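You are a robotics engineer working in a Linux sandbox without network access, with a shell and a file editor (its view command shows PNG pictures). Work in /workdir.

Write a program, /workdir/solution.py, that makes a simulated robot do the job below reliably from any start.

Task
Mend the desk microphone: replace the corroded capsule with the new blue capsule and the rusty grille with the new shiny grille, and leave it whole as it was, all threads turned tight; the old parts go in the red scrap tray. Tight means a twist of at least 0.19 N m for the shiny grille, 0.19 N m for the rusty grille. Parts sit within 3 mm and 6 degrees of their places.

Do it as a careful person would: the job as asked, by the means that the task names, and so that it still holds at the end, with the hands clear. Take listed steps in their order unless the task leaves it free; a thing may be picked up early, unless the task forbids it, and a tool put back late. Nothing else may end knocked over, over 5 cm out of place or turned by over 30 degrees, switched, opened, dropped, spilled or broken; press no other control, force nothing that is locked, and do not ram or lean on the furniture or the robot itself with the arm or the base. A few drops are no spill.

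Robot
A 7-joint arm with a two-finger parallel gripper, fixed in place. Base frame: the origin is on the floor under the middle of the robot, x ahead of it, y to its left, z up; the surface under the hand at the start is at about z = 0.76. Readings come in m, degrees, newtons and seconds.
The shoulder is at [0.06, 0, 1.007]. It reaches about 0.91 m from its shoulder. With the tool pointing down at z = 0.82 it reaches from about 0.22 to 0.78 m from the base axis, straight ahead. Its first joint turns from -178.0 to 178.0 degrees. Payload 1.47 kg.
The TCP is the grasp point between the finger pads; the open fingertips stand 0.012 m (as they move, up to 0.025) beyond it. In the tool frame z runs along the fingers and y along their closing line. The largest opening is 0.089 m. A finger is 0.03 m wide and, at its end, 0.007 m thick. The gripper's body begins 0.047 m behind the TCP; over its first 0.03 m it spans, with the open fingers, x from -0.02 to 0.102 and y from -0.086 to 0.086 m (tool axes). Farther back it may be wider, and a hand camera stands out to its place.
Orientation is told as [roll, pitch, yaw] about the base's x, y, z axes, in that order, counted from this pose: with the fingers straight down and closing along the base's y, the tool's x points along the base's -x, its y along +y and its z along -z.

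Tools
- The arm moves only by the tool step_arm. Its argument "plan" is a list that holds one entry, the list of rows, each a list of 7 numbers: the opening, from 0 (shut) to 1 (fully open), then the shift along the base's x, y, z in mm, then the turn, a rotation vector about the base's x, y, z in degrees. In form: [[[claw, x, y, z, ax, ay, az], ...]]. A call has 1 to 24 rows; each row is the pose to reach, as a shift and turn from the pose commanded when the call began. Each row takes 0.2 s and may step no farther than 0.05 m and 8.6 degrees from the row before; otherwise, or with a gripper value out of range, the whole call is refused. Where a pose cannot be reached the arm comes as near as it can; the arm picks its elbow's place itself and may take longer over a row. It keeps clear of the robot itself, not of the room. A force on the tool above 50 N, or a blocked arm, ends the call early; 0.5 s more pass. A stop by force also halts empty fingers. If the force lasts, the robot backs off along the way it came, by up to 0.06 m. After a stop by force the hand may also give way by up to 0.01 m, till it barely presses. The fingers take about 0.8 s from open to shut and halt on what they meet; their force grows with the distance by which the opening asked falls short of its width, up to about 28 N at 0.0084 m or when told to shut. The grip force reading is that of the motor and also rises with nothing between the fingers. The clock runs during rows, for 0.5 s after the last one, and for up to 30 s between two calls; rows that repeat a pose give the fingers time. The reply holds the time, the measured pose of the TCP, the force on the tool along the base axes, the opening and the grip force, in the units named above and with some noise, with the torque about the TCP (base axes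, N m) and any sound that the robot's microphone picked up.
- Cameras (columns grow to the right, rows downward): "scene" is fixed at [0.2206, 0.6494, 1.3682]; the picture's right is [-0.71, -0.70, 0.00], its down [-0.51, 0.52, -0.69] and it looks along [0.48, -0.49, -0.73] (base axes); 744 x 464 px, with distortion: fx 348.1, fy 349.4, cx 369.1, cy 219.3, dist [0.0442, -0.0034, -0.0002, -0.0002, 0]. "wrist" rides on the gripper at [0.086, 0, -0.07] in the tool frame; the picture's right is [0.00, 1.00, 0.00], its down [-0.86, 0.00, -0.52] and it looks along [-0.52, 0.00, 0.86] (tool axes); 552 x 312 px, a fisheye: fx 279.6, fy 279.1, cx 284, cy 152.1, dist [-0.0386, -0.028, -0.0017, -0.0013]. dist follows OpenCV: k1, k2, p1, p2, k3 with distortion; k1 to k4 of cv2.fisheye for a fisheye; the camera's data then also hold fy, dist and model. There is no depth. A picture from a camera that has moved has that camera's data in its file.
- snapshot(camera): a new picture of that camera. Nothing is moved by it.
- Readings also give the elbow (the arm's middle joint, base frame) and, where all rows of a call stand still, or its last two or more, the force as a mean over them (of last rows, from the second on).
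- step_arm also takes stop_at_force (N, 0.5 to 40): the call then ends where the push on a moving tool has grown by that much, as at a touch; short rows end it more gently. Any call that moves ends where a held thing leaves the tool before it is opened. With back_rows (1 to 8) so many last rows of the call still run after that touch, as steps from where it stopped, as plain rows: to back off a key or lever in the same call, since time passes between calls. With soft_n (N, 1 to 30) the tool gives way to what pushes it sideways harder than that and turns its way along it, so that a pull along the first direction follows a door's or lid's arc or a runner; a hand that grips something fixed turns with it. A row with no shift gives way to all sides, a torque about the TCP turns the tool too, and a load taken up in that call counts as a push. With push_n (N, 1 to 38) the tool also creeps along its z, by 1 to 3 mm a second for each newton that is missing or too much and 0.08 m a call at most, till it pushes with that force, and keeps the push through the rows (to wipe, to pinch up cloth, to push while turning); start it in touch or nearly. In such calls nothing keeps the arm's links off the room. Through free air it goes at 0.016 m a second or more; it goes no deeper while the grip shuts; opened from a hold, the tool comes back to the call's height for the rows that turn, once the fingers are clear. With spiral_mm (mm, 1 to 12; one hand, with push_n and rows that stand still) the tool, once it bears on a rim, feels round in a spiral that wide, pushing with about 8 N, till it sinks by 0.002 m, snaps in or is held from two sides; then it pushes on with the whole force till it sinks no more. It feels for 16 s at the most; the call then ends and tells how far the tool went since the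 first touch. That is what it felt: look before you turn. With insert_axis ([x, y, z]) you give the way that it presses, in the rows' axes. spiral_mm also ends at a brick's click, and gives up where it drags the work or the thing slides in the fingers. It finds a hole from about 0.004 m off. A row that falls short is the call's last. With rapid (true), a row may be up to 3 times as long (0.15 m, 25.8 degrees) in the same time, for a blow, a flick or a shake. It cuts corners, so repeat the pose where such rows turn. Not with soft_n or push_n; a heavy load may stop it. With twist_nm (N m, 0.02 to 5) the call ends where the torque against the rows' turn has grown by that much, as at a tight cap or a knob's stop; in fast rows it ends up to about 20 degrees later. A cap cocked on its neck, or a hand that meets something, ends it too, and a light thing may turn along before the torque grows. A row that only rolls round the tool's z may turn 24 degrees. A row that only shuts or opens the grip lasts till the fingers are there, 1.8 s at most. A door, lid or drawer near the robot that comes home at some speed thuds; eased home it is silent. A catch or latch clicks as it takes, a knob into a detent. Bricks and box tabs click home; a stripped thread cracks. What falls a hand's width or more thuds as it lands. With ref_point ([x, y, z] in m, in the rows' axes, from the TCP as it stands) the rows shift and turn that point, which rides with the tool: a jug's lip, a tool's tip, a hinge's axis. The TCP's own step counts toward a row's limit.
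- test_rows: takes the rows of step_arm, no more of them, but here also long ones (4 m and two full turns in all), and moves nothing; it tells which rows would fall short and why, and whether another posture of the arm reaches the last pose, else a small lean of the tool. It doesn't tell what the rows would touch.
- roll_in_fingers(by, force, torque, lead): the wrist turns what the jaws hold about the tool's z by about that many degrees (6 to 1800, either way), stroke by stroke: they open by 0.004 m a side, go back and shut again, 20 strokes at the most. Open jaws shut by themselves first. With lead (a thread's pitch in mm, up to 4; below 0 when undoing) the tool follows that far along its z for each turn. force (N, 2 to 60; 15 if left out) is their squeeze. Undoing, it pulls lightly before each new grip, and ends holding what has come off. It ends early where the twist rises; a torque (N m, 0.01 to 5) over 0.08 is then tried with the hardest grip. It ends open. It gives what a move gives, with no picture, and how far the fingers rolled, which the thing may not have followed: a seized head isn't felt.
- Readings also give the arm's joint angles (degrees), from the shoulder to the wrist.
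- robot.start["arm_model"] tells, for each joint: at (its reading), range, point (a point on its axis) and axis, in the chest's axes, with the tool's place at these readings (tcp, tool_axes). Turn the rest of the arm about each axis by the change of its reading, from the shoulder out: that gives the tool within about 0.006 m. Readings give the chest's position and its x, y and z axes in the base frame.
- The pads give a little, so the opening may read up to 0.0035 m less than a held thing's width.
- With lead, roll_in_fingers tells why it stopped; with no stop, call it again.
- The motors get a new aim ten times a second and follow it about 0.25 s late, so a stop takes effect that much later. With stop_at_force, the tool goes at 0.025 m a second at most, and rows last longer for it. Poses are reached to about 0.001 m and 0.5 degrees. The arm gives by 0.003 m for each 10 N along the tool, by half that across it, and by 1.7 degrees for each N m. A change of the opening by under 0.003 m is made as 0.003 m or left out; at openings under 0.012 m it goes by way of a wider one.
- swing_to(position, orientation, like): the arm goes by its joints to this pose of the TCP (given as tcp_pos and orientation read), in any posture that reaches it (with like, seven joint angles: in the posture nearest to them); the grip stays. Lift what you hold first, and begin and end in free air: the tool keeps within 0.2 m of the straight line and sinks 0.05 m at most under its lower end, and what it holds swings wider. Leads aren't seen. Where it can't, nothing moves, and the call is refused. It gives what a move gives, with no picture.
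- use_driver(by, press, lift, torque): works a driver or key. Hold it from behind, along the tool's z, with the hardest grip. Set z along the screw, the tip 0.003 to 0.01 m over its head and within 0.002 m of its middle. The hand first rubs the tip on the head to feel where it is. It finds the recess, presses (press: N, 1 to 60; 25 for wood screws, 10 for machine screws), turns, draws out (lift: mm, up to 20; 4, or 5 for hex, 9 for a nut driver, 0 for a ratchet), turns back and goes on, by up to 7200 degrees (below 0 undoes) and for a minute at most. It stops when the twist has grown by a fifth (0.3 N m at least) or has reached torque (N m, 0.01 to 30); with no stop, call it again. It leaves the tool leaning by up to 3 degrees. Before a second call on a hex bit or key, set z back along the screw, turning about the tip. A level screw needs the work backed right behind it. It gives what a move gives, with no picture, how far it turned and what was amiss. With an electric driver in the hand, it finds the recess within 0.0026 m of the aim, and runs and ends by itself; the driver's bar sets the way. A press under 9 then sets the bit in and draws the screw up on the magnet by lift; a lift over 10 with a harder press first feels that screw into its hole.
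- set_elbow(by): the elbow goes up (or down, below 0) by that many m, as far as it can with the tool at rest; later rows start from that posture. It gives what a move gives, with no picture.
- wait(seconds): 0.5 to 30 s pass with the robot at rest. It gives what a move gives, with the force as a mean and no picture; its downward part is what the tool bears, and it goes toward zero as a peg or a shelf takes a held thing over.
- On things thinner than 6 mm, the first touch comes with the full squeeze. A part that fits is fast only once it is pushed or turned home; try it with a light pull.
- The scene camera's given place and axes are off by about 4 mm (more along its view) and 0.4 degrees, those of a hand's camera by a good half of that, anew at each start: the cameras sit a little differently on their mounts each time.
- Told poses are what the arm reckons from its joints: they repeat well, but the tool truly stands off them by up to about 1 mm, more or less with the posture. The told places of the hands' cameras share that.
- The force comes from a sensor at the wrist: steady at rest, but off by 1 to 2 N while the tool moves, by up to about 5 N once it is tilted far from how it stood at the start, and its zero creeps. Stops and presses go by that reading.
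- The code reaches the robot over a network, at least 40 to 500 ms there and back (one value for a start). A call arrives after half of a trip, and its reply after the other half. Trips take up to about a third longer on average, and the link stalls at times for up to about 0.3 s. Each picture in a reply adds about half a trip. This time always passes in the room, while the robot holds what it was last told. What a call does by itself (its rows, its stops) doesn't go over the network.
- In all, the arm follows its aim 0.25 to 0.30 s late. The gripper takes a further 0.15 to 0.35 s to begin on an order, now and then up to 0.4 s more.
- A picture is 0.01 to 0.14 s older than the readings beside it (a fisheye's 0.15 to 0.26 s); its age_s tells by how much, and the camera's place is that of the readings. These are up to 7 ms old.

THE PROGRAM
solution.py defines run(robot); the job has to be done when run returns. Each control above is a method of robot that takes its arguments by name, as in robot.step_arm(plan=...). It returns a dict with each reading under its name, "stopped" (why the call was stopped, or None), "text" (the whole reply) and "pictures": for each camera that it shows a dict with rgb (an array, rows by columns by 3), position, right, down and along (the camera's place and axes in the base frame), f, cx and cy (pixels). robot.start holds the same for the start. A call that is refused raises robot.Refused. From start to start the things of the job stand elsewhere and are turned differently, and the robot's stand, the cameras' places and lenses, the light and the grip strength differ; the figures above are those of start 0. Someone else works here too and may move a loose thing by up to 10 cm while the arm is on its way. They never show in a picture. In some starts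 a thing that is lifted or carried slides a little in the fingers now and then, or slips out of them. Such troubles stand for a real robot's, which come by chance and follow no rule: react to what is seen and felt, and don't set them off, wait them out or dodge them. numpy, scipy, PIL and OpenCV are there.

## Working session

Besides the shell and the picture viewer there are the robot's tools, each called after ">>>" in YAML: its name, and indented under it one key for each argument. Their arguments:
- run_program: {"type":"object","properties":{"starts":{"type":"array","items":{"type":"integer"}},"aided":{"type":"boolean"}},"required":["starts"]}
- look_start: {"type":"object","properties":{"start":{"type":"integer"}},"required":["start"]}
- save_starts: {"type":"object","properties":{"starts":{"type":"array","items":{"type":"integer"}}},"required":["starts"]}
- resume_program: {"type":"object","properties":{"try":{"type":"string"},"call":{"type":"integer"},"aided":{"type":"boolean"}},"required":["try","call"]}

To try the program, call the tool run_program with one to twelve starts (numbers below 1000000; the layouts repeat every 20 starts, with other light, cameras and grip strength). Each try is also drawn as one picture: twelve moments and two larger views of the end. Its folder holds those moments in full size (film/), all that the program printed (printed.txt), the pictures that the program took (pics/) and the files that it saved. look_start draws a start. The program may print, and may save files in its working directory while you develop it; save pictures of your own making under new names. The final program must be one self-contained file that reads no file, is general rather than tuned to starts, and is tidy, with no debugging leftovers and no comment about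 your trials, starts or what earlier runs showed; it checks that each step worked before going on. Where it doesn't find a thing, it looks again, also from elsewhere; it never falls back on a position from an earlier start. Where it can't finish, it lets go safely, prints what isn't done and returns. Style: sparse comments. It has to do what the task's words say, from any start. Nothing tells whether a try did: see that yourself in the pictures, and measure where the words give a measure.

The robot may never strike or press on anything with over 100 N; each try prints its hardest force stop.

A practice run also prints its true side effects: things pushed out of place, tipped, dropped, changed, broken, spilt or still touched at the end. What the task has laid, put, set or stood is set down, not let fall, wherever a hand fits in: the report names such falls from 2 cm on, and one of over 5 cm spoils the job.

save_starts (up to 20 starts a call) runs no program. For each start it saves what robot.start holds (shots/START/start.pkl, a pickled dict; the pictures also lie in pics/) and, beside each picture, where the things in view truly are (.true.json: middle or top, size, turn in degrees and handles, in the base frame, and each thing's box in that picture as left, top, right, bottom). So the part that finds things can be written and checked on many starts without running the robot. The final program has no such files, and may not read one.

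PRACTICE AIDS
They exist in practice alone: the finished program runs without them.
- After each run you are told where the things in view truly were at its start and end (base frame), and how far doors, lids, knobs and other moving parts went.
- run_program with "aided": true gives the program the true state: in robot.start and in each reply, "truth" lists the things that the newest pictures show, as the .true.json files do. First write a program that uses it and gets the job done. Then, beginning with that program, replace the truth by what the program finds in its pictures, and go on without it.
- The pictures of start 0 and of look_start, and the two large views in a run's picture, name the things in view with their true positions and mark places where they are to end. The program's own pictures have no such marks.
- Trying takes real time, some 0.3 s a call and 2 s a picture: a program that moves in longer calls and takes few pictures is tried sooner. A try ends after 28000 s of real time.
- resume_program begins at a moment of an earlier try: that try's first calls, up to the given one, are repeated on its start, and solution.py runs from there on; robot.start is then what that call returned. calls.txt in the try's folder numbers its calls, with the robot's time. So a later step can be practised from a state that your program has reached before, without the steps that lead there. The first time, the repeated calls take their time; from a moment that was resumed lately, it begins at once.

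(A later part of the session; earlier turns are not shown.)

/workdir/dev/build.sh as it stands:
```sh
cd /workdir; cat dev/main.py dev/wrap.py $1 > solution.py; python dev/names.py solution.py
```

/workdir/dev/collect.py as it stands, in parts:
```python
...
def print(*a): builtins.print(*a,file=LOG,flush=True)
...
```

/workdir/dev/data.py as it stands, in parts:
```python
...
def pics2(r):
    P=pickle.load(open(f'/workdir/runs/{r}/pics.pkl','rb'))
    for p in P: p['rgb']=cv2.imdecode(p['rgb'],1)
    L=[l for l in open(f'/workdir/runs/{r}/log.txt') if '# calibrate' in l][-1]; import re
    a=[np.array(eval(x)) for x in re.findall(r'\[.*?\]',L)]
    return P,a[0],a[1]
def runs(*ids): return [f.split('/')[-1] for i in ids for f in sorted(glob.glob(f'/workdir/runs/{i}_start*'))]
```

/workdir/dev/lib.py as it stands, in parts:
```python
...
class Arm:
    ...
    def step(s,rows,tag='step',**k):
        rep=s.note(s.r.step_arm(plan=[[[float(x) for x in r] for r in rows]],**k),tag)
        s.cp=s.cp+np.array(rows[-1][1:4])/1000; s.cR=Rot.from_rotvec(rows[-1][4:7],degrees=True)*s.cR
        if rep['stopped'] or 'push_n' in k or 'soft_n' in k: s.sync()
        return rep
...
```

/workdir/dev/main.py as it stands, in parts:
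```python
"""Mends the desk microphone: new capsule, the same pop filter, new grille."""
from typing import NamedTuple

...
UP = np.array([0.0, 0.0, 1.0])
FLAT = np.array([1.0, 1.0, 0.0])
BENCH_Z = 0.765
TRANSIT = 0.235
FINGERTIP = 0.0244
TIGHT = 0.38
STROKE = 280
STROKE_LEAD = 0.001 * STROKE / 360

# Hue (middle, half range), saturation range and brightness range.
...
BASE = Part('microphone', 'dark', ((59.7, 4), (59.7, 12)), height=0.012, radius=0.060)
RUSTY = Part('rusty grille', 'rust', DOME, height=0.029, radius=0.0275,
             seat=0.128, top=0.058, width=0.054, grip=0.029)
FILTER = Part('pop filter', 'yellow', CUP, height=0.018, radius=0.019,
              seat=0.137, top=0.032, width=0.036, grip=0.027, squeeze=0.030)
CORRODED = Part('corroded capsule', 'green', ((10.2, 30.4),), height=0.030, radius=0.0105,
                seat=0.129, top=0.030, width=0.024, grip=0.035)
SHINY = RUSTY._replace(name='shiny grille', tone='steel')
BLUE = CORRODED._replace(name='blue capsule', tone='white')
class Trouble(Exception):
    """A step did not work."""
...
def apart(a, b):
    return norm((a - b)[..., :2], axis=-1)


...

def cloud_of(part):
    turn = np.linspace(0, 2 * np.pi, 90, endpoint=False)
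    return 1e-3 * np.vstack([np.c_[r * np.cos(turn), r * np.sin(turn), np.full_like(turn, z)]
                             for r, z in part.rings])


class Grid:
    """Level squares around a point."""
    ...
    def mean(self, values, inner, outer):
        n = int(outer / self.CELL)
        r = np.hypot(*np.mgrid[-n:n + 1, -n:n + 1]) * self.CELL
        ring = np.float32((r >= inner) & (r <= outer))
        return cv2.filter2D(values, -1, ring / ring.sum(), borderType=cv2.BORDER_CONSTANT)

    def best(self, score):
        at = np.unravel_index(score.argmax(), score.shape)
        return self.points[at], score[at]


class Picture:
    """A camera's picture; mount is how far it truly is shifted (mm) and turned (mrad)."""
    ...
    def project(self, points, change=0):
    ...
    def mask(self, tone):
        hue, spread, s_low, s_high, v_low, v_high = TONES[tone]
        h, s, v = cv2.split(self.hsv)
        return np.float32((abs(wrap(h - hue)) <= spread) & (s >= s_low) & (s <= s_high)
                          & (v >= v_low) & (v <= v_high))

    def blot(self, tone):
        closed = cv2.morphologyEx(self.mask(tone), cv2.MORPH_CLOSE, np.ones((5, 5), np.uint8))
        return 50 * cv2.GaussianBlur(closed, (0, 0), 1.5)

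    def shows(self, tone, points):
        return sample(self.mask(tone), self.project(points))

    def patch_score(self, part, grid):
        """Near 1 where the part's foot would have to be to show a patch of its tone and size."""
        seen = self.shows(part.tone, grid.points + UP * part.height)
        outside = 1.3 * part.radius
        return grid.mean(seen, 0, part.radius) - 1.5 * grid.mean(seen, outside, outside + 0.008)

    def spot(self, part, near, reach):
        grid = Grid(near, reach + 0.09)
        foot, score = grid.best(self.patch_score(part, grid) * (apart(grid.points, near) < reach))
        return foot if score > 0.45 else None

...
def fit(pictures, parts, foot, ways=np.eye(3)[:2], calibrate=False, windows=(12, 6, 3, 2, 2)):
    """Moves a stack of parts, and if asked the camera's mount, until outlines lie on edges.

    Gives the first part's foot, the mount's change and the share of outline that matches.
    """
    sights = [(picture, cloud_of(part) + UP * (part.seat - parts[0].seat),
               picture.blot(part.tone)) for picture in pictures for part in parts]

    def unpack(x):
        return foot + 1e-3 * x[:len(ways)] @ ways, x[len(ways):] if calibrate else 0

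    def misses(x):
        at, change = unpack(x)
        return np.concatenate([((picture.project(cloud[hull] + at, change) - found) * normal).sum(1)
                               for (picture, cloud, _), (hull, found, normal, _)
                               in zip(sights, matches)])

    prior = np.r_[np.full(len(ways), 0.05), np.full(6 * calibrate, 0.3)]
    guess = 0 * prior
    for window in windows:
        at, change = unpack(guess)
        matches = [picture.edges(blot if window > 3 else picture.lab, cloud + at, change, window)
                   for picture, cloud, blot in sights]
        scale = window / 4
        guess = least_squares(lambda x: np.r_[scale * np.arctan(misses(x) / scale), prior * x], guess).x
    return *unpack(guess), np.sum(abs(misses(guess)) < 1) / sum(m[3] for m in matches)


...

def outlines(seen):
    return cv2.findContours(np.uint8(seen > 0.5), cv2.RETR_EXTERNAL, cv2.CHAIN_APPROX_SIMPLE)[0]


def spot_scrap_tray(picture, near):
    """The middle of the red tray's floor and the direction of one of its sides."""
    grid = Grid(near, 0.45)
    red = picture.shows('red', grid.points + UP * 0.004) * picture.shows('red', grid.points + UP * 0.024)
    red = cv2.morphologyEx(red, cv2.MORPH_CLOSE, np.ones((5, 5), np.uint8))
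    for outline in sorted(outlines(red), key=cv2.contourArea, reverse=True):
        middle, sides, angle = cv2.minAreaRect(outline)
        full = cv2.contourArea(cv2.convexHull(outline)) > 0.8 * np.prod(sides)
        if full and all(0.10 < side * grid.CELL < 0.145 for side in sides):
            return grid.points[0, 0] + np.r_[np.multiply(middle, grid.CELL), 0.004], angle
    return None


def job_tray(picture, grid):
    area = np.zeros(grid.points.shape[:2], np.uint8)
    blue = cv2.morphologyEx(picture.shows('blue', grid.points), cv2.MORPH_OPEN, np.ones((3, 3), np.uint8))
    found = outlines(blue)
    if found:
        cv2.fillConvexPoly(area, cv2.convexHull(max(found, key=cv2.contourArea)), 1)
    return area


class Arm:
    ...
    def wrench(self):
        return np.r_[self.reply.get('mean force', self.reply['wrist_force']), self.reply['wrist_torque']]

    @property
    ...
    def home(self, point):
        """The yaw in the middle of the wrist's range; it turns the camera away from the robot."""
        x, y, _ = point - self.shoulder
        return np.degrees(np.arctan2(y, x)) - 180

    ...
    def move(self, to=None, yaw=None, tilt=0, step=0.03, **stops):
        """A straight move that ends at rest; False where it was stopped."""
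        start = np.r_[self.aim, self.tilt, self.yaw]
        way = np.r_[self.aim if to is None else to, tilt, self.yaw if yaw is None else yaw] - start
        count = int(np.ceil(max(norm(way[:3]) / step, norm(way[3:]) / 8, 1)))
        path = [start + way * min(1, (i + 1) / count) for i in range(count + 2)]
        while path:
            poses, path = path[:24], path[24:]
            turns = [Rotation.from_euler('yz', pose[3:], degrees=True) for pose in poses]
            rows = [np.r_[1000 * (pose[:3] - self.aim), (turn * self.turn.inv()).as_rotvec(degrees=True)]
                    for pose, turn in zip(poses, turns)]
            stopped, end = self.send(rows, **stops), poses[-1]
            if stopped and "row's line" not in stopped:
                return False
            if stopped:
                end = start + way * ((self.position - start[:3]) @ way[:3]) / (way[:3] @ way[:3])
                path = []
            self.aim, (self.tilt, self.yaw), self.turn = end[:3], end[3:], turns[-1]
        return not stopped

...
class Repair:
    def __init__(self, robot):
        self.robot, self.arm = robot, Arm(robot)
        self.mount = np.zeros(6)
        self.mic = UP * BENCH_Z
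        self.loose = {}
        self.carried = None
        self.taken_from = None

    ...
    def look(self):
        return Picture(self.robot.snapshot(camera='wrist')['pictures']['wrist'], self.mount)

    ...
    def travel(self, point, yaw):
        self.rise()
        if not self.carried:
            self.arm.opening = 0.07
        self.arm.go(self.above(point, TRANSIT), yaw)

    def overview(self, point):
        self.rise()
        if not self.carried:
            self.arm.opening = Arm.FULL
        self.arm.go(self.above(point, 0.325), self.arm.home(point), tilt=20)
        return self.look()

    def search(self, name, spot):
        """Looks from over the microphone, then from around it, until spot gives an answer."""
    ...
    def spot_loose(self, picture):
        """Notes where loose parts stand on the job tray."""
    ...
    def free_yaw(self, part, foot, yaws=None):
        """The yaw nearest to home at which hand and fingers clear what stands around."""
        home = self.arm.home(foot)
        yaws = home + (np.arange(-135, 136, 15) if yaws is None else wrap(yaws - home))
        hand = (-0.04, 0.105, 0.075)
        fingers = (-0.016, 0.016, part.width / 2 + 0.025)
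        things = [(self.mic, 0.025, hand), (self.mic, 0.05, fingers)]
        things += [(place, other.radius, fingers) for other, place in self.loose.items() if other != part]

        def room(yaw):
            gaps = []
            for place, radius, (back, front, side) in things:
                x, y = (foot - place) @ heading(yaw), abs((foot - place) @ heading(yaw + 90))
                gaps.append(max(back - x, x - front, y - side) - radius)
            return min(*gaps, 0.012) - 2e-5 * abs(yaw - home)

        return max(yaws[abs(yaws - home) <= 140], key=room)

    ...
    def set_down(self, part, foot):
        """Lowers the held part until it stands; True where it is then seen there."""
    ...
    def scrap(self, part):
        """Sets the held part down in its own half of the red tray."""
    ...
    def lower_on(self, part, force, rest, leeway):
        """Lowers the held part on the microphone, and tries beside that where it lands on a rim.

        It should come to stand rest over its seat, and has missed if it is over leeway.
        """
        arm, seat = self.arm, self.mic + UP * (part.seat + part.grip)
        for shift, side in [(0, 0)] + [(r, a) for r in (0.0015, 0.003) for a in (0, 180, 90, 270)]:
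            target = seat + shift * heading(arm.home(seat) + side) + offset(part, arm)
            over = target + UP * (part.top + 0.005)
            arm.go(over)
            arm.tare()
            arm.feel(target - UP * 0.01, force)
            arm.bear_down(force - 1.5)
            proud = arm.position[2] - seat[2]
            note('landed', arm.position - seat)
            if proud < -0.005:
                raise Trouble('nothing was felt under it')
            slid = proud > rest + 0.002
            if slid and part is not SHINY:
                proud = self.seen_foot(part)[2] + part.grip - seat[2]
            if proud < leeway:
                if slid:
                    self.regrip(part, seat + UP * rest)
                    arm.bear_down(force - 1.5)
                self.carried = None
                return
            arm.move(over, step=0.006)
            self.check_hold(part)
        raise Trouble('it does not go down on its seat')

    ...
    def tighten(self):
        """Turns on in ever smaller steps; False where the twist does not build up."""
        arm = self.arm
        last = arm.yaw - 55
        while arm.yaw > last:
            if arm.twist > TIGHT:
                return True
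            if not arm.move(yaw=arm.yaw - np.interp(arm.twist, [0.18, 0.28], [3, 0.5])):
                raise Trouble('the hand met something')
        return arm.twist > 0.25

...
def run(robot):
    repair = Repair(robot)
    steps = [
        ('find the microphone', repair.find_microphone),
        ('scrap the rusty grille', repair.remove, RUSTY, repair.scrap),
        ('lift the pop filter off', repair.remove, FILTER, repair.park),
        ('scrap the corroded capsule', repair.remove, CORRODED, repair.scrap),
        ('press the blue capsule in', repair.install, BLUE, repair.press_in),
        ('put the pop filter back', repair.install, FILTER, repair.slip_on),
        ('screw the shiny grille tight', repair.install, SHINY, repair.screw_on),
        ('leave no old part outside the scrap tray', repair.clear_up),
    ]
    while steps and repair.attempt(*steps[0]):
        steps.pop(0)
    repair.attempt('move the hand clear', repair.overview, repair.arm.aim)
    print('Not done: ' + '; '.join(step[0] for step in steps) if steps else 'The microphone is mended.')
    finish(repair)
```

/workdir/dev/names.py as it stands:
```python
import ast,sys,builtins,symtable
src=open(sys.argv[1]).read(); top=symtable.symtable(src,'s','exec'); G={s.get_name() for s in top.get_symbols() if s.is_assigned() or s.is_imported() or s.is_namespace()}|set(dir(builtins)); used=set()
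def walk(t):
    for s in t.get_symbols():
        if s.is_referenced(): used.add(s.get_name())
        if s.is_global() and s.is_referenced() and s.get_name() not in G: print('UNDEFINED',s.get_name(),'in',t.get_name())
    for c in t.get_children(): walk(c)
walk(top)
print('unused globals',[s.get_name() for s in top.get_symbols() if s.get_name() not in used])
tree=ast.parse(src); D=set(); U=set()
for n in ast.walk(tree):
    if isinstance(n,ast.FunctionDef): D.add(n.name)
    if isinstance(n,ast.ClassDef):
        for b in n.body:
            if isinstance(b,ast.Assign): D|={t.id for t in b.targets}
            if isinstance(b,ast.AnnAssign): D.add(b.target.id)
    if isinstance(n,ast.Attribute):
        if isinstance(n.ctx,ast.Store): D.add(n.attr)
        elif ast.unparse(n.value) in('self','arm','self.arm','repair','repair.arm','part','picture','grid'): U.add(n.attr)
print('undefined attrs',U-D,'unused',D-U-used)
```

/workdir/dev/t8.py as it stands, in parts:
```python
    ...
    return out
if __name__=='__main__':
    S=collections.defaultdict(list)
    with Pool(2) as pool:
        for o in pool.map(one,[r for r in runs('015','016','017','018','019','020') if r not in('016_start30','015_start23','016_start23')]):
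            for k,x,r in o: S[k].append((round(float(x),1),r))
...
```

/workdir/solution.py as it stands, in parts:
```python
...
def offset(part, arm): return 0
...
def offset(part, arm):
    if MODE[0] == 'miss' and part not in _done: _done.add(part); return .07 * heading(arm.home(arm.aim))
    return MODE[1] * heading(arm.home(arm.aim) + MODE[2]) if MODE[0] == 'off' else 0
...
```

```bash
cd /workdir/dev && python - <<'E'
s=open('main.py').read()
def rep(a,b):
    global s
    assert s.count(a)==1,(s.count(a),a)
    s=s.replace(a,b)
rep("""BENCH_Z = 0.765
TRANSIT = 0.235
FINGERTIP = 0.0244
TIGHT = 0.38
STROKE = 280
STROKE_LEAD = 0.001 * STROKE / 360
""","""TRAY_Z = 0.765       # a first guess, corrected by touch
TRANSIT = 0.235      # carried parts clear the microphone at this height
FINGERTIP = 0.0244   # beyond the TCP, with the fingers shut
TIGHT = 0.19         # N m
STROKE = 280         # degrees
STROKE_LEAD = 0.001 * STROKE / 360
""")
rep("UP * BENCH_Z","UP * TRAY_Z")
rep("if arm.twist > TIGHT:","if arm.twist > 2 * TIGHT:")
rep("np.interp(arm.twist, [0.18, 0.28], [3, 0.5])","np.interp(arm.twist / TIGHT, [1, 1.5], [3, 0.5])")
rep("return arm.twist > 0.25","return arm.twist > 1.3 * TIGHT")
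rep("""def cloud_of(part):""","""def morph(mask, operation, size):
    return cv2.morphologyEx(mask, operation, np.ones((size, size), np.uint8))


def outlines(mask):
    return cv2.findContours(np.uint8(mask > 0.5), cv2.RETR_EXTERNAL, cv2.CHAIN_APPROX_SIMPLE)[0]


def cloud_of(part):""")
rep("""def outlines(seen):
    return cv2.findContours(np.uint8(seen > 0.5), cv2.RETR_EXTERNAL, cv2.CHAIN_APPROX_SIMPLE)[0]


""","")
rep("""        closed = cv2.morphologyEx(self.mask(tone), cv2.MORPH_CLOSE, np.ones((5, 5), np.uint8))
        return 50 * cv2.GaussianBlur(closed, (0, 0), 1.5)
""","""        return 50 * cv2.GaussianBlur(morph(self.mask(tone), cv2.MORPH_CLOSE, 5), (0, 0), 1.5)
""")
rep("""    red = picture.shows('red', grid.points + UP * 0.004) * picture.shows('red', grid.points + UP * 0.024)
    red = cv2.morphologyEx(red, cv2.MORPH_CLOSE, np.ones((5, 5), np.uint8))
""","""    floor, rim = (picture.shows('red', grid.points + UP * z) for z in (0.004, 0.024))
    red = morph(floor * rim, cv2.MORPH_CLOSE, 5)
""")
rep("""    blue = cv2.morphologyEx(picture.shows('blue', grid.points), cv2.MORPH_OPEN, np.ones((3, 3), np.uint8))
    found = outlines(blue)
""","""    found = outlines(morph(picture.shows('blue', grid.points), cv2.MORPH_OPEN, 3))
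""")
rep("""        return np.r_[self.reply.get('mean force', self.reply['wrist_force']), self.reply['wrist_torque']]
""","""        force = self.reply.get('mean force', self.reply['wrist_force'])
        return np.r_[force, self.reply['wrist_torque']]
""")
rep("""            rows = [np.r_[1000 * (pose[:3] - self.aim), (turn * self.turn.inv()).as_rotvec(degrees=True)]
""","""            rows = [np.r_[1000 * (pose[:3] - self.aim),
                          (turn * self.turn.inv()).as_rotvec(degrees=True)]
""")
rep("""        things += [(place, other.radius, fingers) for other, place in self.loose.items() if other != part]
""","""        things += [(place, other.radius, fingers)
                   for other, place in self.loose.items() if other != part]
""")
rep("""        hand = (-0.04, 0.105, 0.075)
""","""        hand = (-0.04, 0.105, 0.075)   # back, front and side in the tool's axes
""")
rep("""    print('Not done: ' + '; '.join(step[0] for step in steps) if steps else 'The microphone is mended.')
""","""    if steps:
        print('Not done:', '; '.join(step[0] for step in steps))
    else:
        print('The microphone is mended.')
""")
rep("""        It should come to stand rest over its seat, and has missed if it is over leeway.
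""","""        rest is how high over its seat the part should then stand; above leeway it has missed.
""")
open('main.py','w').write(s)
E
cat > final.sh <<'E'
cd /workdir; grep -vE '^\s*(note|peek|finish)\(' dev/main.py | sed 's/ + offset(part, arm)//' > solution.py; python dev/names.py solution.py; awk 'length>100{print FILENAME": long "FNR}' solution.py; wc -l solution.py
E
sh final.sh; cd ..; sed -n '355,820p' solution.py
```

```text
unused globals ['run']
undefined attrs set() unused {'run', '__init__'}
solution.py: long 203
solution.py: long 628
solution.py: long 636
solution.py: long 659
806 solution.py

    def grip(self, opening):
        self.opening = min(opening, self.FULL)
        self.send([np.zeros(6)] * 3)


class Repair:
    def __init__(self, robot):
        self.robot, self.arm = robot, Arm(robot)
        self.mount = np.zeros(6)
        self.mic = UP * TRAY_Z
        self.loose = {}
        self.carried = None
        self.taken_from = None

    # Getting about and looking

    def look(self):
        return Picture(self.robot.snapshot(camera='wrist')['pictures']['wrist'], self.mount)

    def above(self, point, height):
        return self.arm.nearest(point * FLAT + UP * (self.mic[2] + height))

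    def rise(self):
        arm = self.arm
        if arm.aim[2] < self.mic[2] + 0.08:
            arm.go(self.above(arm.aim, 0.10), step=0.015)
        if arm.aim[2] < self.mic[2] + TRANSIT - 0.005:
            arm.go(self.above(arm.aim, TRANSIT))

    def travel(self, point, yaw):
        self.rise()
        if not self.carried:
            self.arm.opening = 0.07
        self.arm.go(self.above(point, TRANSIT), yaw)

    def overview(self, point):
        self.rise()
        if not self.carried:
            self.arm.opening = Arm.FULL
        self.arm.go(self.above(point, 0.325), self.arm.home(point), tilt=20)
        return self.look()

    def search(self, name, spot):
        """Looks from over the microphone, then from around it, until spot gives an answer."""
        home = self.arm.home(self.mic)
        for shift, side in ((0, 0), (0.14, 90), (0.14, -90), (0.12, 0)):
            found = spot(self.overview(self.mic + shift * heading(home + side)))
            if found is not None:
                return found
        raise Trouble(f'{name} is nowhere to be seen')

    def find_microphone(self):
        arm = self.arm
        scene = self.robot.snapshot(camera='scene')['pictures']['scene']
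        guesses = [spot_microphone(picture, self.mic[2])
                   for picture in (Picture(scene, np.zeros(6)), self.look())]
        places = [place for place, score in sorted(guesses, key=lambda g: -g[1]) if score > 0.2]
        places += [arm.shoulder - 0.5 * heading(arm.home(arm.aim) + turn) for turn in (0, 35, -35)]
        for place in places:
            foot, score = spot_microphone(self.overview(place), self.mic[2])
            if score > 0.2 and self.calibrate(foot):
                return
        raise Trouble('it is nowhere to be seen')

    def calibrate(self, foot):
        """Views from all round the microphone give its axis and the camera's true mount."""
        arm, pictures = self.arm, []
        for turn, height in ((0, 0.275), (120, 0.22), (0, 0.22), (-120, 0.22)):
            arm.go(self.above(foot, height), arm.home(foot) + turn)
            pictures.append(self.look())
        foot, _, share = fit(pictures, [BASE, RUSTY], foot, calibrate=True)
        if share < 0.5 or any(picture.spot(BASE, foot, 0.012) is None for picture in pictures):
            return False
        self.mic = foot
        foot = foot + UP * self.feel_top(RUSTY)
        self.mic, change, share = fit(pictures, [BASE, RUSTY], foot, calibrate=True)
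        self.mount = self.mount + change
        return share > 0.5

    def feel_top(self, part):
        """By a light touch: how far the microphone's top is over where the part's should be."""
        arm, top = self.arm, self.mic + UP * (part.seat + part.top + FINGERTIP)
        arm.go(top + UP * 0.025)
        arm.grip(0)
        arm.feel(top - UP * 0.012, 4)
        proud = arm.position[2] - top[2]
        arm.go(top + UP * 0.025)
        return proud

    def over_microphone(self):
        """Goes over the microphone and finds its axis anew."""
        for _ in range(4):
            self.travel(self.mic, self.arm.home(self.mic))
            picture = self.look()
            foot = picture.spot(BASE, self.mic, 0.015)
            if foot is not None:
                foot, _, share = fit([picture], [BASE], foot)
            if foot is None or share < 0.45:
                foot = self.search('the microphone', lambda p: p.spot(BASE, self.mic, 0.15))
            elif apart(foot, self.mic) < 0.004:
                self.mic = foot
                return picture
            self.mic = foot
        raise Trouble('the microphone is not seen clearly')

    def bears(self, part, expected):
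        """Whether the part is uppermost on the microphone; a touch settles a surprise."""
        picture = self.over_microphone()
        top = Grid(self.mic + UP * (part.seat + part.top), part.radius / 2)
        if (picture.shows(part.tone, top.points).mean() > 0.4) == expected:
            return expected
        return self.feel_top(part) > -0.005

    def spot_loose(self, picture):
        """Notes where loose parts stand on the job tray."""
        grid = Grid(self.mic, 0.36)
        free = job_tray(picture, grid) * (apart(grid.points, self.mic) > BASE.radius)
        scrap = spot_scrap_tray(picture, self.mic)
        if scrap:
            free *= apart(grid.points, scrap[0]) > 0.06
        self.loose = {}
        for part in (SHINY, FILTER, BLUE, RUSTY, CORRODED):
            foot, score = grid.best(picture.patch_score(part, grid) * free)
            if score > 0.65:
                self.loose[part] = foot
                free *= apart(grid.points, foot) > part.radius + 0.008
        return self.loose

    def spot_free(self, picture):
        """A bare place on the job tray with room for the hand."""
        self.spot_loose(picture)
        grid = Grid(self.mic, 0.3)
        bare = np.uint8(picture.shows('blue', grid.points) > 0.5) * job_tray(picture, grid)
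        room = cv2.distanceTransform(bare, cv2.DIST_L2, 5) * grid.CELL
        stretch = apart(grid.points, self.arm.shoulder)
        fits = (room > 0.03) & (stretch < self.arm.reach(self.mic[2] + TRANSIT))
        score = np.minimum(room, 0.045) + 0.5 * np.minimum(apart(grid.points, self.mic), 0.13)
        place, score = grid.best((score - 0.02 * stretch) * fits)
        return place if score > 0 else None

    def free_yaw(self, part, foot, yaws=None):
        """The yaw nearest to home at which hand and fingers clear what stands around."""
        home = self.arm.home(foot)
        yaws = home + (np.arange(-135, 136, 15) if yaws is None else wrap(yaws - home))
        hand = (-0.04, 0.105, 0.075)   # back, front and side in the tool's axes
        fingers = (-0.016, 0.016, part.width / 2 + 0.025)
        things = [(self.mic, 0.025, hand), (self.mic, 0.05, fingers)]
        things += [(place, other.radius, fingers)
                   for other, place in self.loose.items() if other != part]

        def room(yaw):
            gaps = []
            for place, radius, (back, front, side) in things:
                x, y = (foot - place) @ heading(yaw), abs((foot - place) @ heading(yaw + 90))
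                gaps.append(max(back - x, x - front, y - side) - radius)
            return min(*gaps, 0.012) - 2e-5 * abs(yaw - home)

        return max(yaws[abs(yaws - home) <= 140], key=room)

    # Taking parts and putting them down

    def check_hold(self, part):
        if not self.arm.holds(part):
            raise Trouble('it is not in the fingers')

    def close_on(self, part):
        self.arm.grip(part.squeeze)
        self.check_hold(part)

    def let_go(self, part):
        self.arm.grip(part.width + 0.012)
        self.carried = None

    def regrip(self, part, point, yaw=None):
        self.let_go(part)
        self.arm.move(point)
        self.arm.go(point, yaw)
        self.close_on(part)

    def grasp(self, part, foot):
        arm = self.arm
        arm.go(foot + UP * (part.top + 0.035))
        arm.grip(part.width + 0.015)
        if not arm.move(foot + UP * part.grip, stop_at_force=5):
            raise Trouble('the fingers met something on the way down')
        self.close_on(part)
        self.taken_from = foot

    def lift(self, part, height):
        self.carried = part
        self.arm.go(self.arm.position + UP * height, step=0.006)
        self.check_hold(part)

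    def fetch(self, part):
        """Picks a loose part up, after a last look from close by."""
        for _ in range(4):
            foot = self.search(f'the {part.name}', lambda p: self.spot_loose(p).get(part))
            self.travel(foot, self.free_yaw(part, foot))
            self.arm.go(self.above(foot, part.grip + 0.06))
            picture = self.look()
            foot = picture.spot(part, foot, 0.012)
            if foot is None:
                continue
            foot, _, share = fit([picture], [part], foot)
            if share > 0.5:
                self.grasp(part, foot)
                return self.lift(part, 0.03)
        raise Trouble('it is not seen clearly')

    def unscrew(self, part):
        """Turns stroke by stroke until a light pull brings the part off."""
        arm, home = self.arm, self.arm.home(self.mic)
        self.travel(self.mic, home - STROKE / 2)
        self.grasp(part, self.mic + UP * part.seat)
        point = arm.aim
        for _ in range(9):
            if not arm.feel(point + UP * 0.008, 5):
                return self.lift(part, 0.045)
            self.regrip(part, point, home - STROKE / 2)
            arm.move(yaw=arm.yaw + 3)
            if arm.move(point + UP * STROKE_LEAD, home + STROKE / 2, twist_nm=0.3):
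                point = arm.aim
        raise Trouble('it does not come off its thread')

    def pull(self, limit):
        """Draws upward in small steps; False where the pull passes the limit first."""
        arm = self.arm
        start = arm.aim
        arm.tare()
        for _ in range(40):
            arm.move(arm.aim + UP * 0.0015)
            if -arm.load[2] > limit:
                break
            if arm.position[2] > start[2] + 0.005:
                if -arm.load[2] < 8:
                    return True
                break
        arm.move(start, step=0.003)
        return False

    def pull_off(self, part):
        self.grasp(part, self.mic + UP * part.seat)
        if not self.pull(36):
            raise Trouble('it sticks')
        self.lift(part, 0.035)

    def take(self, part, fitted):
        if self.carried is part:
            return
        if not self.bears(part, fitted):
            self.fetch(part)
        elif part in (RUSTY, SHINY):
            self.unscrew(part)
        else:
            self.pull_off(part)

    def set_down(self, part, foot):
        """Lowers the held part until it stands; True where it is then seen there."""
        arm = self.arm
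        arm.go(foot + UP * (part.grip + 0.045))
        if not arm.feel(foot + UP * (part.grip - 0.012), 3):
            raise Trouble('nothing was felt under it')
        self.let_go(part)
        arm.go(self.above(foot, part.grip + 0.08), step=0.015)
        return self.look().spot(part, foot, 0.02) is not None

    def scrap(self, part):
        """Sets the held part down in its own half of the red tray."""
        arm = self.arm
        self.travel(arm.aim, arm.home(arm.aim))
        for _ in range(4):
            middle, angle = (spot_scrap_tray(self.look(), self.mic)
                             or self.search('the scrap tray', lambda p: spot_scrap_tray(p, self.mic)))
            yaw = self.free_yaw(part, middle, angle + np.arange(0, 360, 90))
            side = heading(yaw + 90)
            foot = (middle + heading(yaw) * (-0.025 if part is RUSTY else 0.031)
                    + side * np.clip((self.mic - middle) @ side, -0.007, 0.007))
            there = apart(foot, arm.aim) < 0.01 and abs(arm.tilt) < 1
            self.travel(foot, yaw)
            if there:
                if not self.set_down(part, foot) and part in self.spot_loose(self.overview(self.mic)):
                    raise Trouble('it did not stay in the tray')
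                return
        raise Trouble('the scrap tray is not seen clearly')

    def park(self, part):
        self.travel(self.mic, self.arm.home(self.mic))
        foot = self.spot_free(self.look())
        for _ in range(4):
            if foot is not None:
                self.travel(foot, self.free_yaw(part, foot))
                if self.look().shows('blue', Grid(foot, 0.018).points).mean() > 0.95:
                    return self.set_down(part, foot)
            foot = self.search('a free place', self.spot_free)
        raise Trouble('no place stays free for it')

    # Fitting parts

    def seen_foot(self, part):
        """Where the held part's foot is, as it may have slid down in the fingers."""
        picture, foot = self.look(), self.arm.position - UP * part.grip
        ways = np.array([UP, heading(self.arm.yaw + 90)])
        seen, _, share = max((fit([picture], [part], foot - UP * drop, ways, windows=(3, 2))
                              for drop in np.arange(0, 0.017, 0.0015)), key=lambda result: result[2])
        return seen if share > 0.6 else foot

    def lower_on(self, part, force, rest, leeway):
        """Lowers the held part on the microphone, and tries beside that where it lands on a rim.

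        rest is how high over its seat the part should then stand; above leeway it has missed.
        """
        arm, seat = self.arm, self.mic + UP * (part.seat + part.grip)
        for shift, side in [(0, 0)] + [(r, a) for r in (0.0015, 0.003) for a in (0, 180, 90, 270)]:
            target = seat + shift * heading(arm.home(seat) + side)
            over = target + UP * (part.top + 0.005)
            arm.go(over)
            arm.tare()
            arm.feel(target - UP * 0.01, force)
            arm.bear_down(force - 1.5)
            proud = arm.position[2] - seat[2]
            if proud < -0.005:
                raise Trouble('nothing was felt under it')
            slid = proud > rest + 0.002
            if slid and part is not SHINY:
                proud = self.seen_foot(part)[2] + part.grip - seat[2]
            if proud < leeway:
                if slid:
                    self.regrip(part, seat + UP * rest)
                    arm.bear_down(force - 1.5)
                self.carried = None
                return
            arm.move(over, step=0.006)
            self.check_hold(part)
        raise Trouble('it does not go down on its seat')

    def press_in(self, part):
        """Pushes until the capsule snaps in, making up for the arm's sideways give."""
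        arm = self.arm
        self.lower_on(part, force=4, rest=0.001, leeway=0.004)
        inward = heading(arm.home(self.mic))
        start = arm.position
        for _ in range(30):
            if arm.heard('snap', 'click') or arm.load[2] > 40:
                break
            arm.move(arm.aim + 0.002 * (0.3 * inward - UP) + 0.00015 * arm.load * FLAT)
        snapped = arm.heard('snap', 'click')
        arm.move(start - UP * 0.0015, step=0.004)
        if not snapped and self.pull(3):
            self.lift(part, 0.035)
            raise Trouble('it did not snap in')

    def slip_on(self, part):
        self.lower_on(part, force=9, rest=0.0, leeway=0.004)
        self.arm.move(self.mic * FLAT + UP * self.arm.position[2])

    def screw_on(self, part):
        arm, home = self.arm, self.arm.home(self.mic)
        arm.go(arm.aim, home + STROKE / 2)
        self.lower_on(part, force=4, rest=0.0035, leeway=0.026)
        point = self.mic * FLAT + UP * arm.position[2]
        arm.move(point - UP * 0.001)
        for stroke in range(8):
            point = point - UP * STROKE_LEAD
            if not arm.move(point - UP * 0.0005, home - STROKE / 2, twist_nm=0.1):
                if stroke == 0:
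                    raise Trouble('it sits askew on its thread')
                if arm.yaw < home - STROKE / 2 + 60:
                    self.regrip(part, point, home)
                if self.tighten():
                    return
            self.regrip(part, point, home + STROKE / 2)
        raise Trouble('its thread does not take')

    def tighten(self):
        """Turns on in ever smaller steps; False where the twist does not build up."""
        arm = self.arm
        last = arm.yaw - 55
        while arm.yaw > last:
            if arm.twist > 2 * TIGHT:
                return True
            if not arm.move(yaw=arm.yaw - np.interp(arm.twist / TIGHT, [1, 1.5], [3, 0.5])):
                raise Trouble('the hand met something')
        return arm.twist > 1.3 * TIGHT

    # The job

    def remove(self, part, put_away):
        self.take(part, fitted=True)
        put_away(part)

    def install(self, part, fasten):
        self.take(part, fitted=False)
        self.over_microphone()
        fasten(part)
        self.let_go(part)
        if abs(self.feel_top(part)) > 0.002:
            raise Trouble('it does not sit at its proper height')

    def clear_up(self):
        for part in {RUSTY, CORRODED} & set(self.spot_loose(self.overview(self.mic))):
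            self.fetch(part)
            self.scrap(part)

    def free_hand(self):
        """Sets a carried part down, lets go of anything else, and comes up."""
        arm, part = self.arm, self.carried
        if part and arm.holds(part):
            try:
                self.park(part)
            except Trouble:
                self.travel(self.taken_from, self.free_yaw(part, self.taken_from))
                self.set_down(part, self.taken_from)
        self.carried = None
        if arm.reply['width'] > arm.opening:
            arm.grip(arm.reply['width'] + 0.012)
        self.rise()

    def attempt(self, name, step, *arguments):
        """Tries a step three times at most; True once it has worked."""
        for _ in range(3):
            try:
                step(*arguments)
                return True
            except (Trouble, self.robot.Refused) as trouble:
                print(f'Trying to {name}: {trouble}.')
            try:
                self.free_hand()
            except (Trouble, self.robot.Refused) as trouble:
                print(f'Trying to free the hand: {trouble}.')
        return False


def run(robot):
    repair = Repair(robot)
    steps = [
        ('find the microphone', repair.find_microphone),
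        ('scrap the rusty grille', repair.remove, RUSTY, repair.scrap),
        ('lift the pop filter off', repair.remove, FILTER, repair.park),
        ('scrap the corroded capsule', repair.remove, CORRODED, repair.scrap),
        ('press the blue capsule in', repair.install, BLUE, repair.press_in),
        ('put the pop filter back', repair.install, FILTER, repair.slip_on),
        ('screw the shiny grille tight', repair.install, SHINY, repair.screw_on),
        ('leave no old part outside the scrap tray', repair.clear_up),
    ]
    while steps and repair.attempt(*steps[0]):
        steps.pop(0)
    repair.attempt('move the hand clear', repair.overview, repair.arm.aim)
    if steps:
        print('Not done:', '; '.join(step[0] for step in steps))
    else:
        print('The microphone is mended.')
```

```bash
cd /workdir/dev && cat > t9.py <<'E'
from data import *; from main import *; import main,collections,sys
from multiprocessing import Pool
def one(r):
    out=[]
    P,m,mt=pics2(r); n=0
    for p in P:
        kind=p['name'].split()[1].split('<')[0]
        if kind!='overview' or 'find_micro' in p['name'] or p['width']<.08: continue
        n+=1
        if n>2: break
        pic=Picture(p,mt); g=Grid(m,.36); tray=job_tray(pic,g)
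        d=cv2.distanceTransform(1-tray,cv2.DIST_L2,5)*g.CELL
        free=(d>0.01)&(d<.07); s=spot_scrap_tray(pic,m)
        if s: free*=apart(g.points,s[0])>.06
        for part in (SHINY,FILTER,BLUE,RUSTY,CORRODED):
            f,sc=g.best(pic.patch_score(part,g)*free); out.append((part.name,sc,r[1:3]+'/'+r[9:]))
            out.append((part.name+' cover',pic.shows(part.tone,g.points)[free].mean(),r[1:3]+'/'+r[9:]))
    return out
if __name__=='__main__':
    S=collections.defaultdict(list)
    with Pool(2) as pool:
        for o in pool.map(one,[r for r in runs('015','016','017','018','019') if r not in('016_start30','015_start23','016_start23')]):
            for k,x,r in o: S[k].append((round(float(x),2),r))
    for k,v in sorted(S.items()): v.sort(); print(k,len(v),'med',v[len(v)//2][0],'worst',v[-7::2])
E
OMP_NUM_THREADS=1 python t9.py; cd ..; python dev/sumlog.py 015 016 018 019 | grep -oE "^[0-9a-z_]+|MOVED (shiny|pop) \[[^]]*\] t0" | grep -B1 MOVED | grep -v '^--' | paste -sd' ' | cut -c1-900
```

```text
blue capsule 88 med 0.71 worst [(0.74, '18/23'), (0.74, '19/1'), (0.75, '18/41'), (0.76, '19/0')]
blue capsule cover 88 med 0.13 worst [(0.23, '19/2'), (0.24, '15/22'), (0.24, '16/22'), (0.24, '19/2')]
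corroded capsule 88 med 0.49 worst [(0.58, '18/44'), (0.58, '19/8'), (0.59, '16/33'), (0.6, '18/41')]
corroded capsule cover 88 med 0.0 worst [(0.01, '19/6'), (0.02, '16/22'), (0.02, '17/22'), (0.02, '18/45')]
pop filter 88 med 0.47 worst [(0.53, '18/41'), (0.54, '18/48'), (0.56, '15/13'), (0.57, '19/8')]
pop filter cover 88 med 0.01 worst [(0.01, '19/7'), (0.01, '19/8'), (0.02, '16/34'), (0.02, '18/41')]
rusty grille 88 med 0.33 worst [(0.44, '15/11'), (0.45, '15/20'), (0.45, '16/35'), (0.45, '19/19')]
rusty grille cover 88 med 0.04 worst [(0.1, '16/35'), (0.1, '18/42'), (0.12, '18/23'), (0.18, '15/10')]
shiny grille 88 med 0.52 worst [(0.61, '18/41'), (0.71, '15/10'), (0.75, '18/42'), (0.79, '18/40')]
shiny grille cover 88 med 0.2 worst [(0.31, '19/2'), (0.35, '15/22'), (0.35, '16/22'), (0.35, '17/22')]
019_start3 MOVED shiny [0.325, 0.55, 0.794] t0 015_start13 MOVED shiny [0.346, 0.504, 0.794] t0 019_start19 MOVED pop [0.279, 0.393, 0.781] t0 MOVED pop [0.241, 0.398, 0.781] t0 015_start21 MOVED shiny [0.366, 0.375, 0.794] t0 015_start24 MOVED shiny [0.349, 0.546, 0.794] t0 016_start34 MOVED pop [0.299, 0.351, 0.781] t0 018_start47 MOVED pop [0.359, 0.445, 0.781] t0
```

```bash
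cd /workdir/dev && python - <<'E'
s=open('main.py').read()
def rep(a,b):
    global s
    assert s.count(a)==1,(s.count(a),a)
    s=s.replace(a,b)
rep('''        """Notes where loose parts stand on the job tray."""
        grid = Grid(self.mic, 0.36)
        free = job_tray(picture, grid) * (apart(grid.points, self.mic) > BASE.radius)
''','''        """Notes where loose parts stand: on the job tray or, if very clear, beside it."""
        grid = Grid(self.mic, 0.36)
        beside = cv2.distanceTransform(1 - job_tray(picture, grid), cv2.DIST_L2, 5) * grid.CELL
        grid.points[beside > 0] -= UP * TRAY_FLOOR
        doubt = 0.15 * (beside > 0)
        free = (beside < 0.07) & (apart(grid.points, self.mic) > BASE.radius)
''')
rep("free *= apart(grid.points, scrap[0])","free &= apart(grid.points, scrap[0])")
rep("free *= apart(grid.points, foot)","free &= apart(grid.points, foot)")
rep("grid.best(picture.patch_score(part, grid) * free)","grid.best((picture.patch_score(part, grid) - doubt) * free)")
rep("TRAY_Z = 0.765       # a first guess, corrected by touch\n","BENCH_Z = 0.76       # a first guess, corrected by touch\nTRAY_FLOOR = 0.005\n")
rep("UP * TRAY_Z","UP * (BENCH_Z + TRAY_FLOOR)")
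rep("""        return np.concatenate([((picture.project(cloud[hull] + at, change) - found) * normal).sum(1)
                               for (picture, cloud, _), (hull, found, normal, _)
                               in zip(sights, matches)])
""","""        return np.concatenate([
            ((picture.project(cloud[hull] + at, change) - found) * normal).sum(1)
            for (picture, cloud, _), (hull, found, normal, _) in zip(sights, matches)])
""")
rep("""        scale = window / 4
        guess = least_squares(lambda x: np.r_[scale * np.arctan(misses(x) / scale), prior * x], guess).x
""","""        cap = window / 4
        guess = least_squares(lambda x: np.r_[cap * np.arctan(misses(x) / cap), prior * x], guess).x
""")
rep("""            middle, angle = (spot_scrap_tray(self.look(), self.mic)
                             or self.search('the scrap tray', lambda p: spot_scrap_tray(p, self.mic)))
""","""            middle, angle = spot(self.look()) or self.search('the scrap tray', spot)
""")
rep("""        arm = self.arm
        self.travel(arm.aim, arm.home(arm.aim))
""","""        arm, spot = self.arm, partial(spot_scrap_tray, near=self.mic)
        self.travel(arm.aim, arm.home(arm.aim))
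""")
rep("from typing import NamedTuple","from functools import partial\nfrom typing import NamedTuple")
rep("""            if there:
                if not self.set_down(part, foot) and part in self.spot_loose(self.overview(self.mic)):
                    raise Trouble('it did not stay in the tray')
                return
        raise Trouble('the scrap tray is not seen clearly')
""","""            if there:
                break
        else:
            raise Trouble('the scrap tray is not seen clearly')
        if not self.set_down(part, foot) and part in self.spot_loose(self.overview(self.mic)):
            raise Trouble('it did not stay in the tray')
""")
rep("""        seen, _, share = max((fit([picture], [part], foot - UP * drop, ways, windows=(3, 2))
                              for drop in np.arange(0, 0.017, 0.0015)), key=lambda result: result[2])
""","""        fits = [fit([picture], [part], foot - UP * drop, ways, windows=(3, 2))
                for drop in np.arange(0, 0.017, 0.0015)]
        seen, _, share = max(fits, key=lambda result: result[2])
""")
open('main.py','w').write(s)
E
sh final.sh; sh build.sh
```

```text
unused globals ['run']
undefined attrs set() unused {'run', '__init__'}
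812 solution.py
unused globals []
undefined attrs set() unused {'__init__', 'Refused', '__getattr__'}
```

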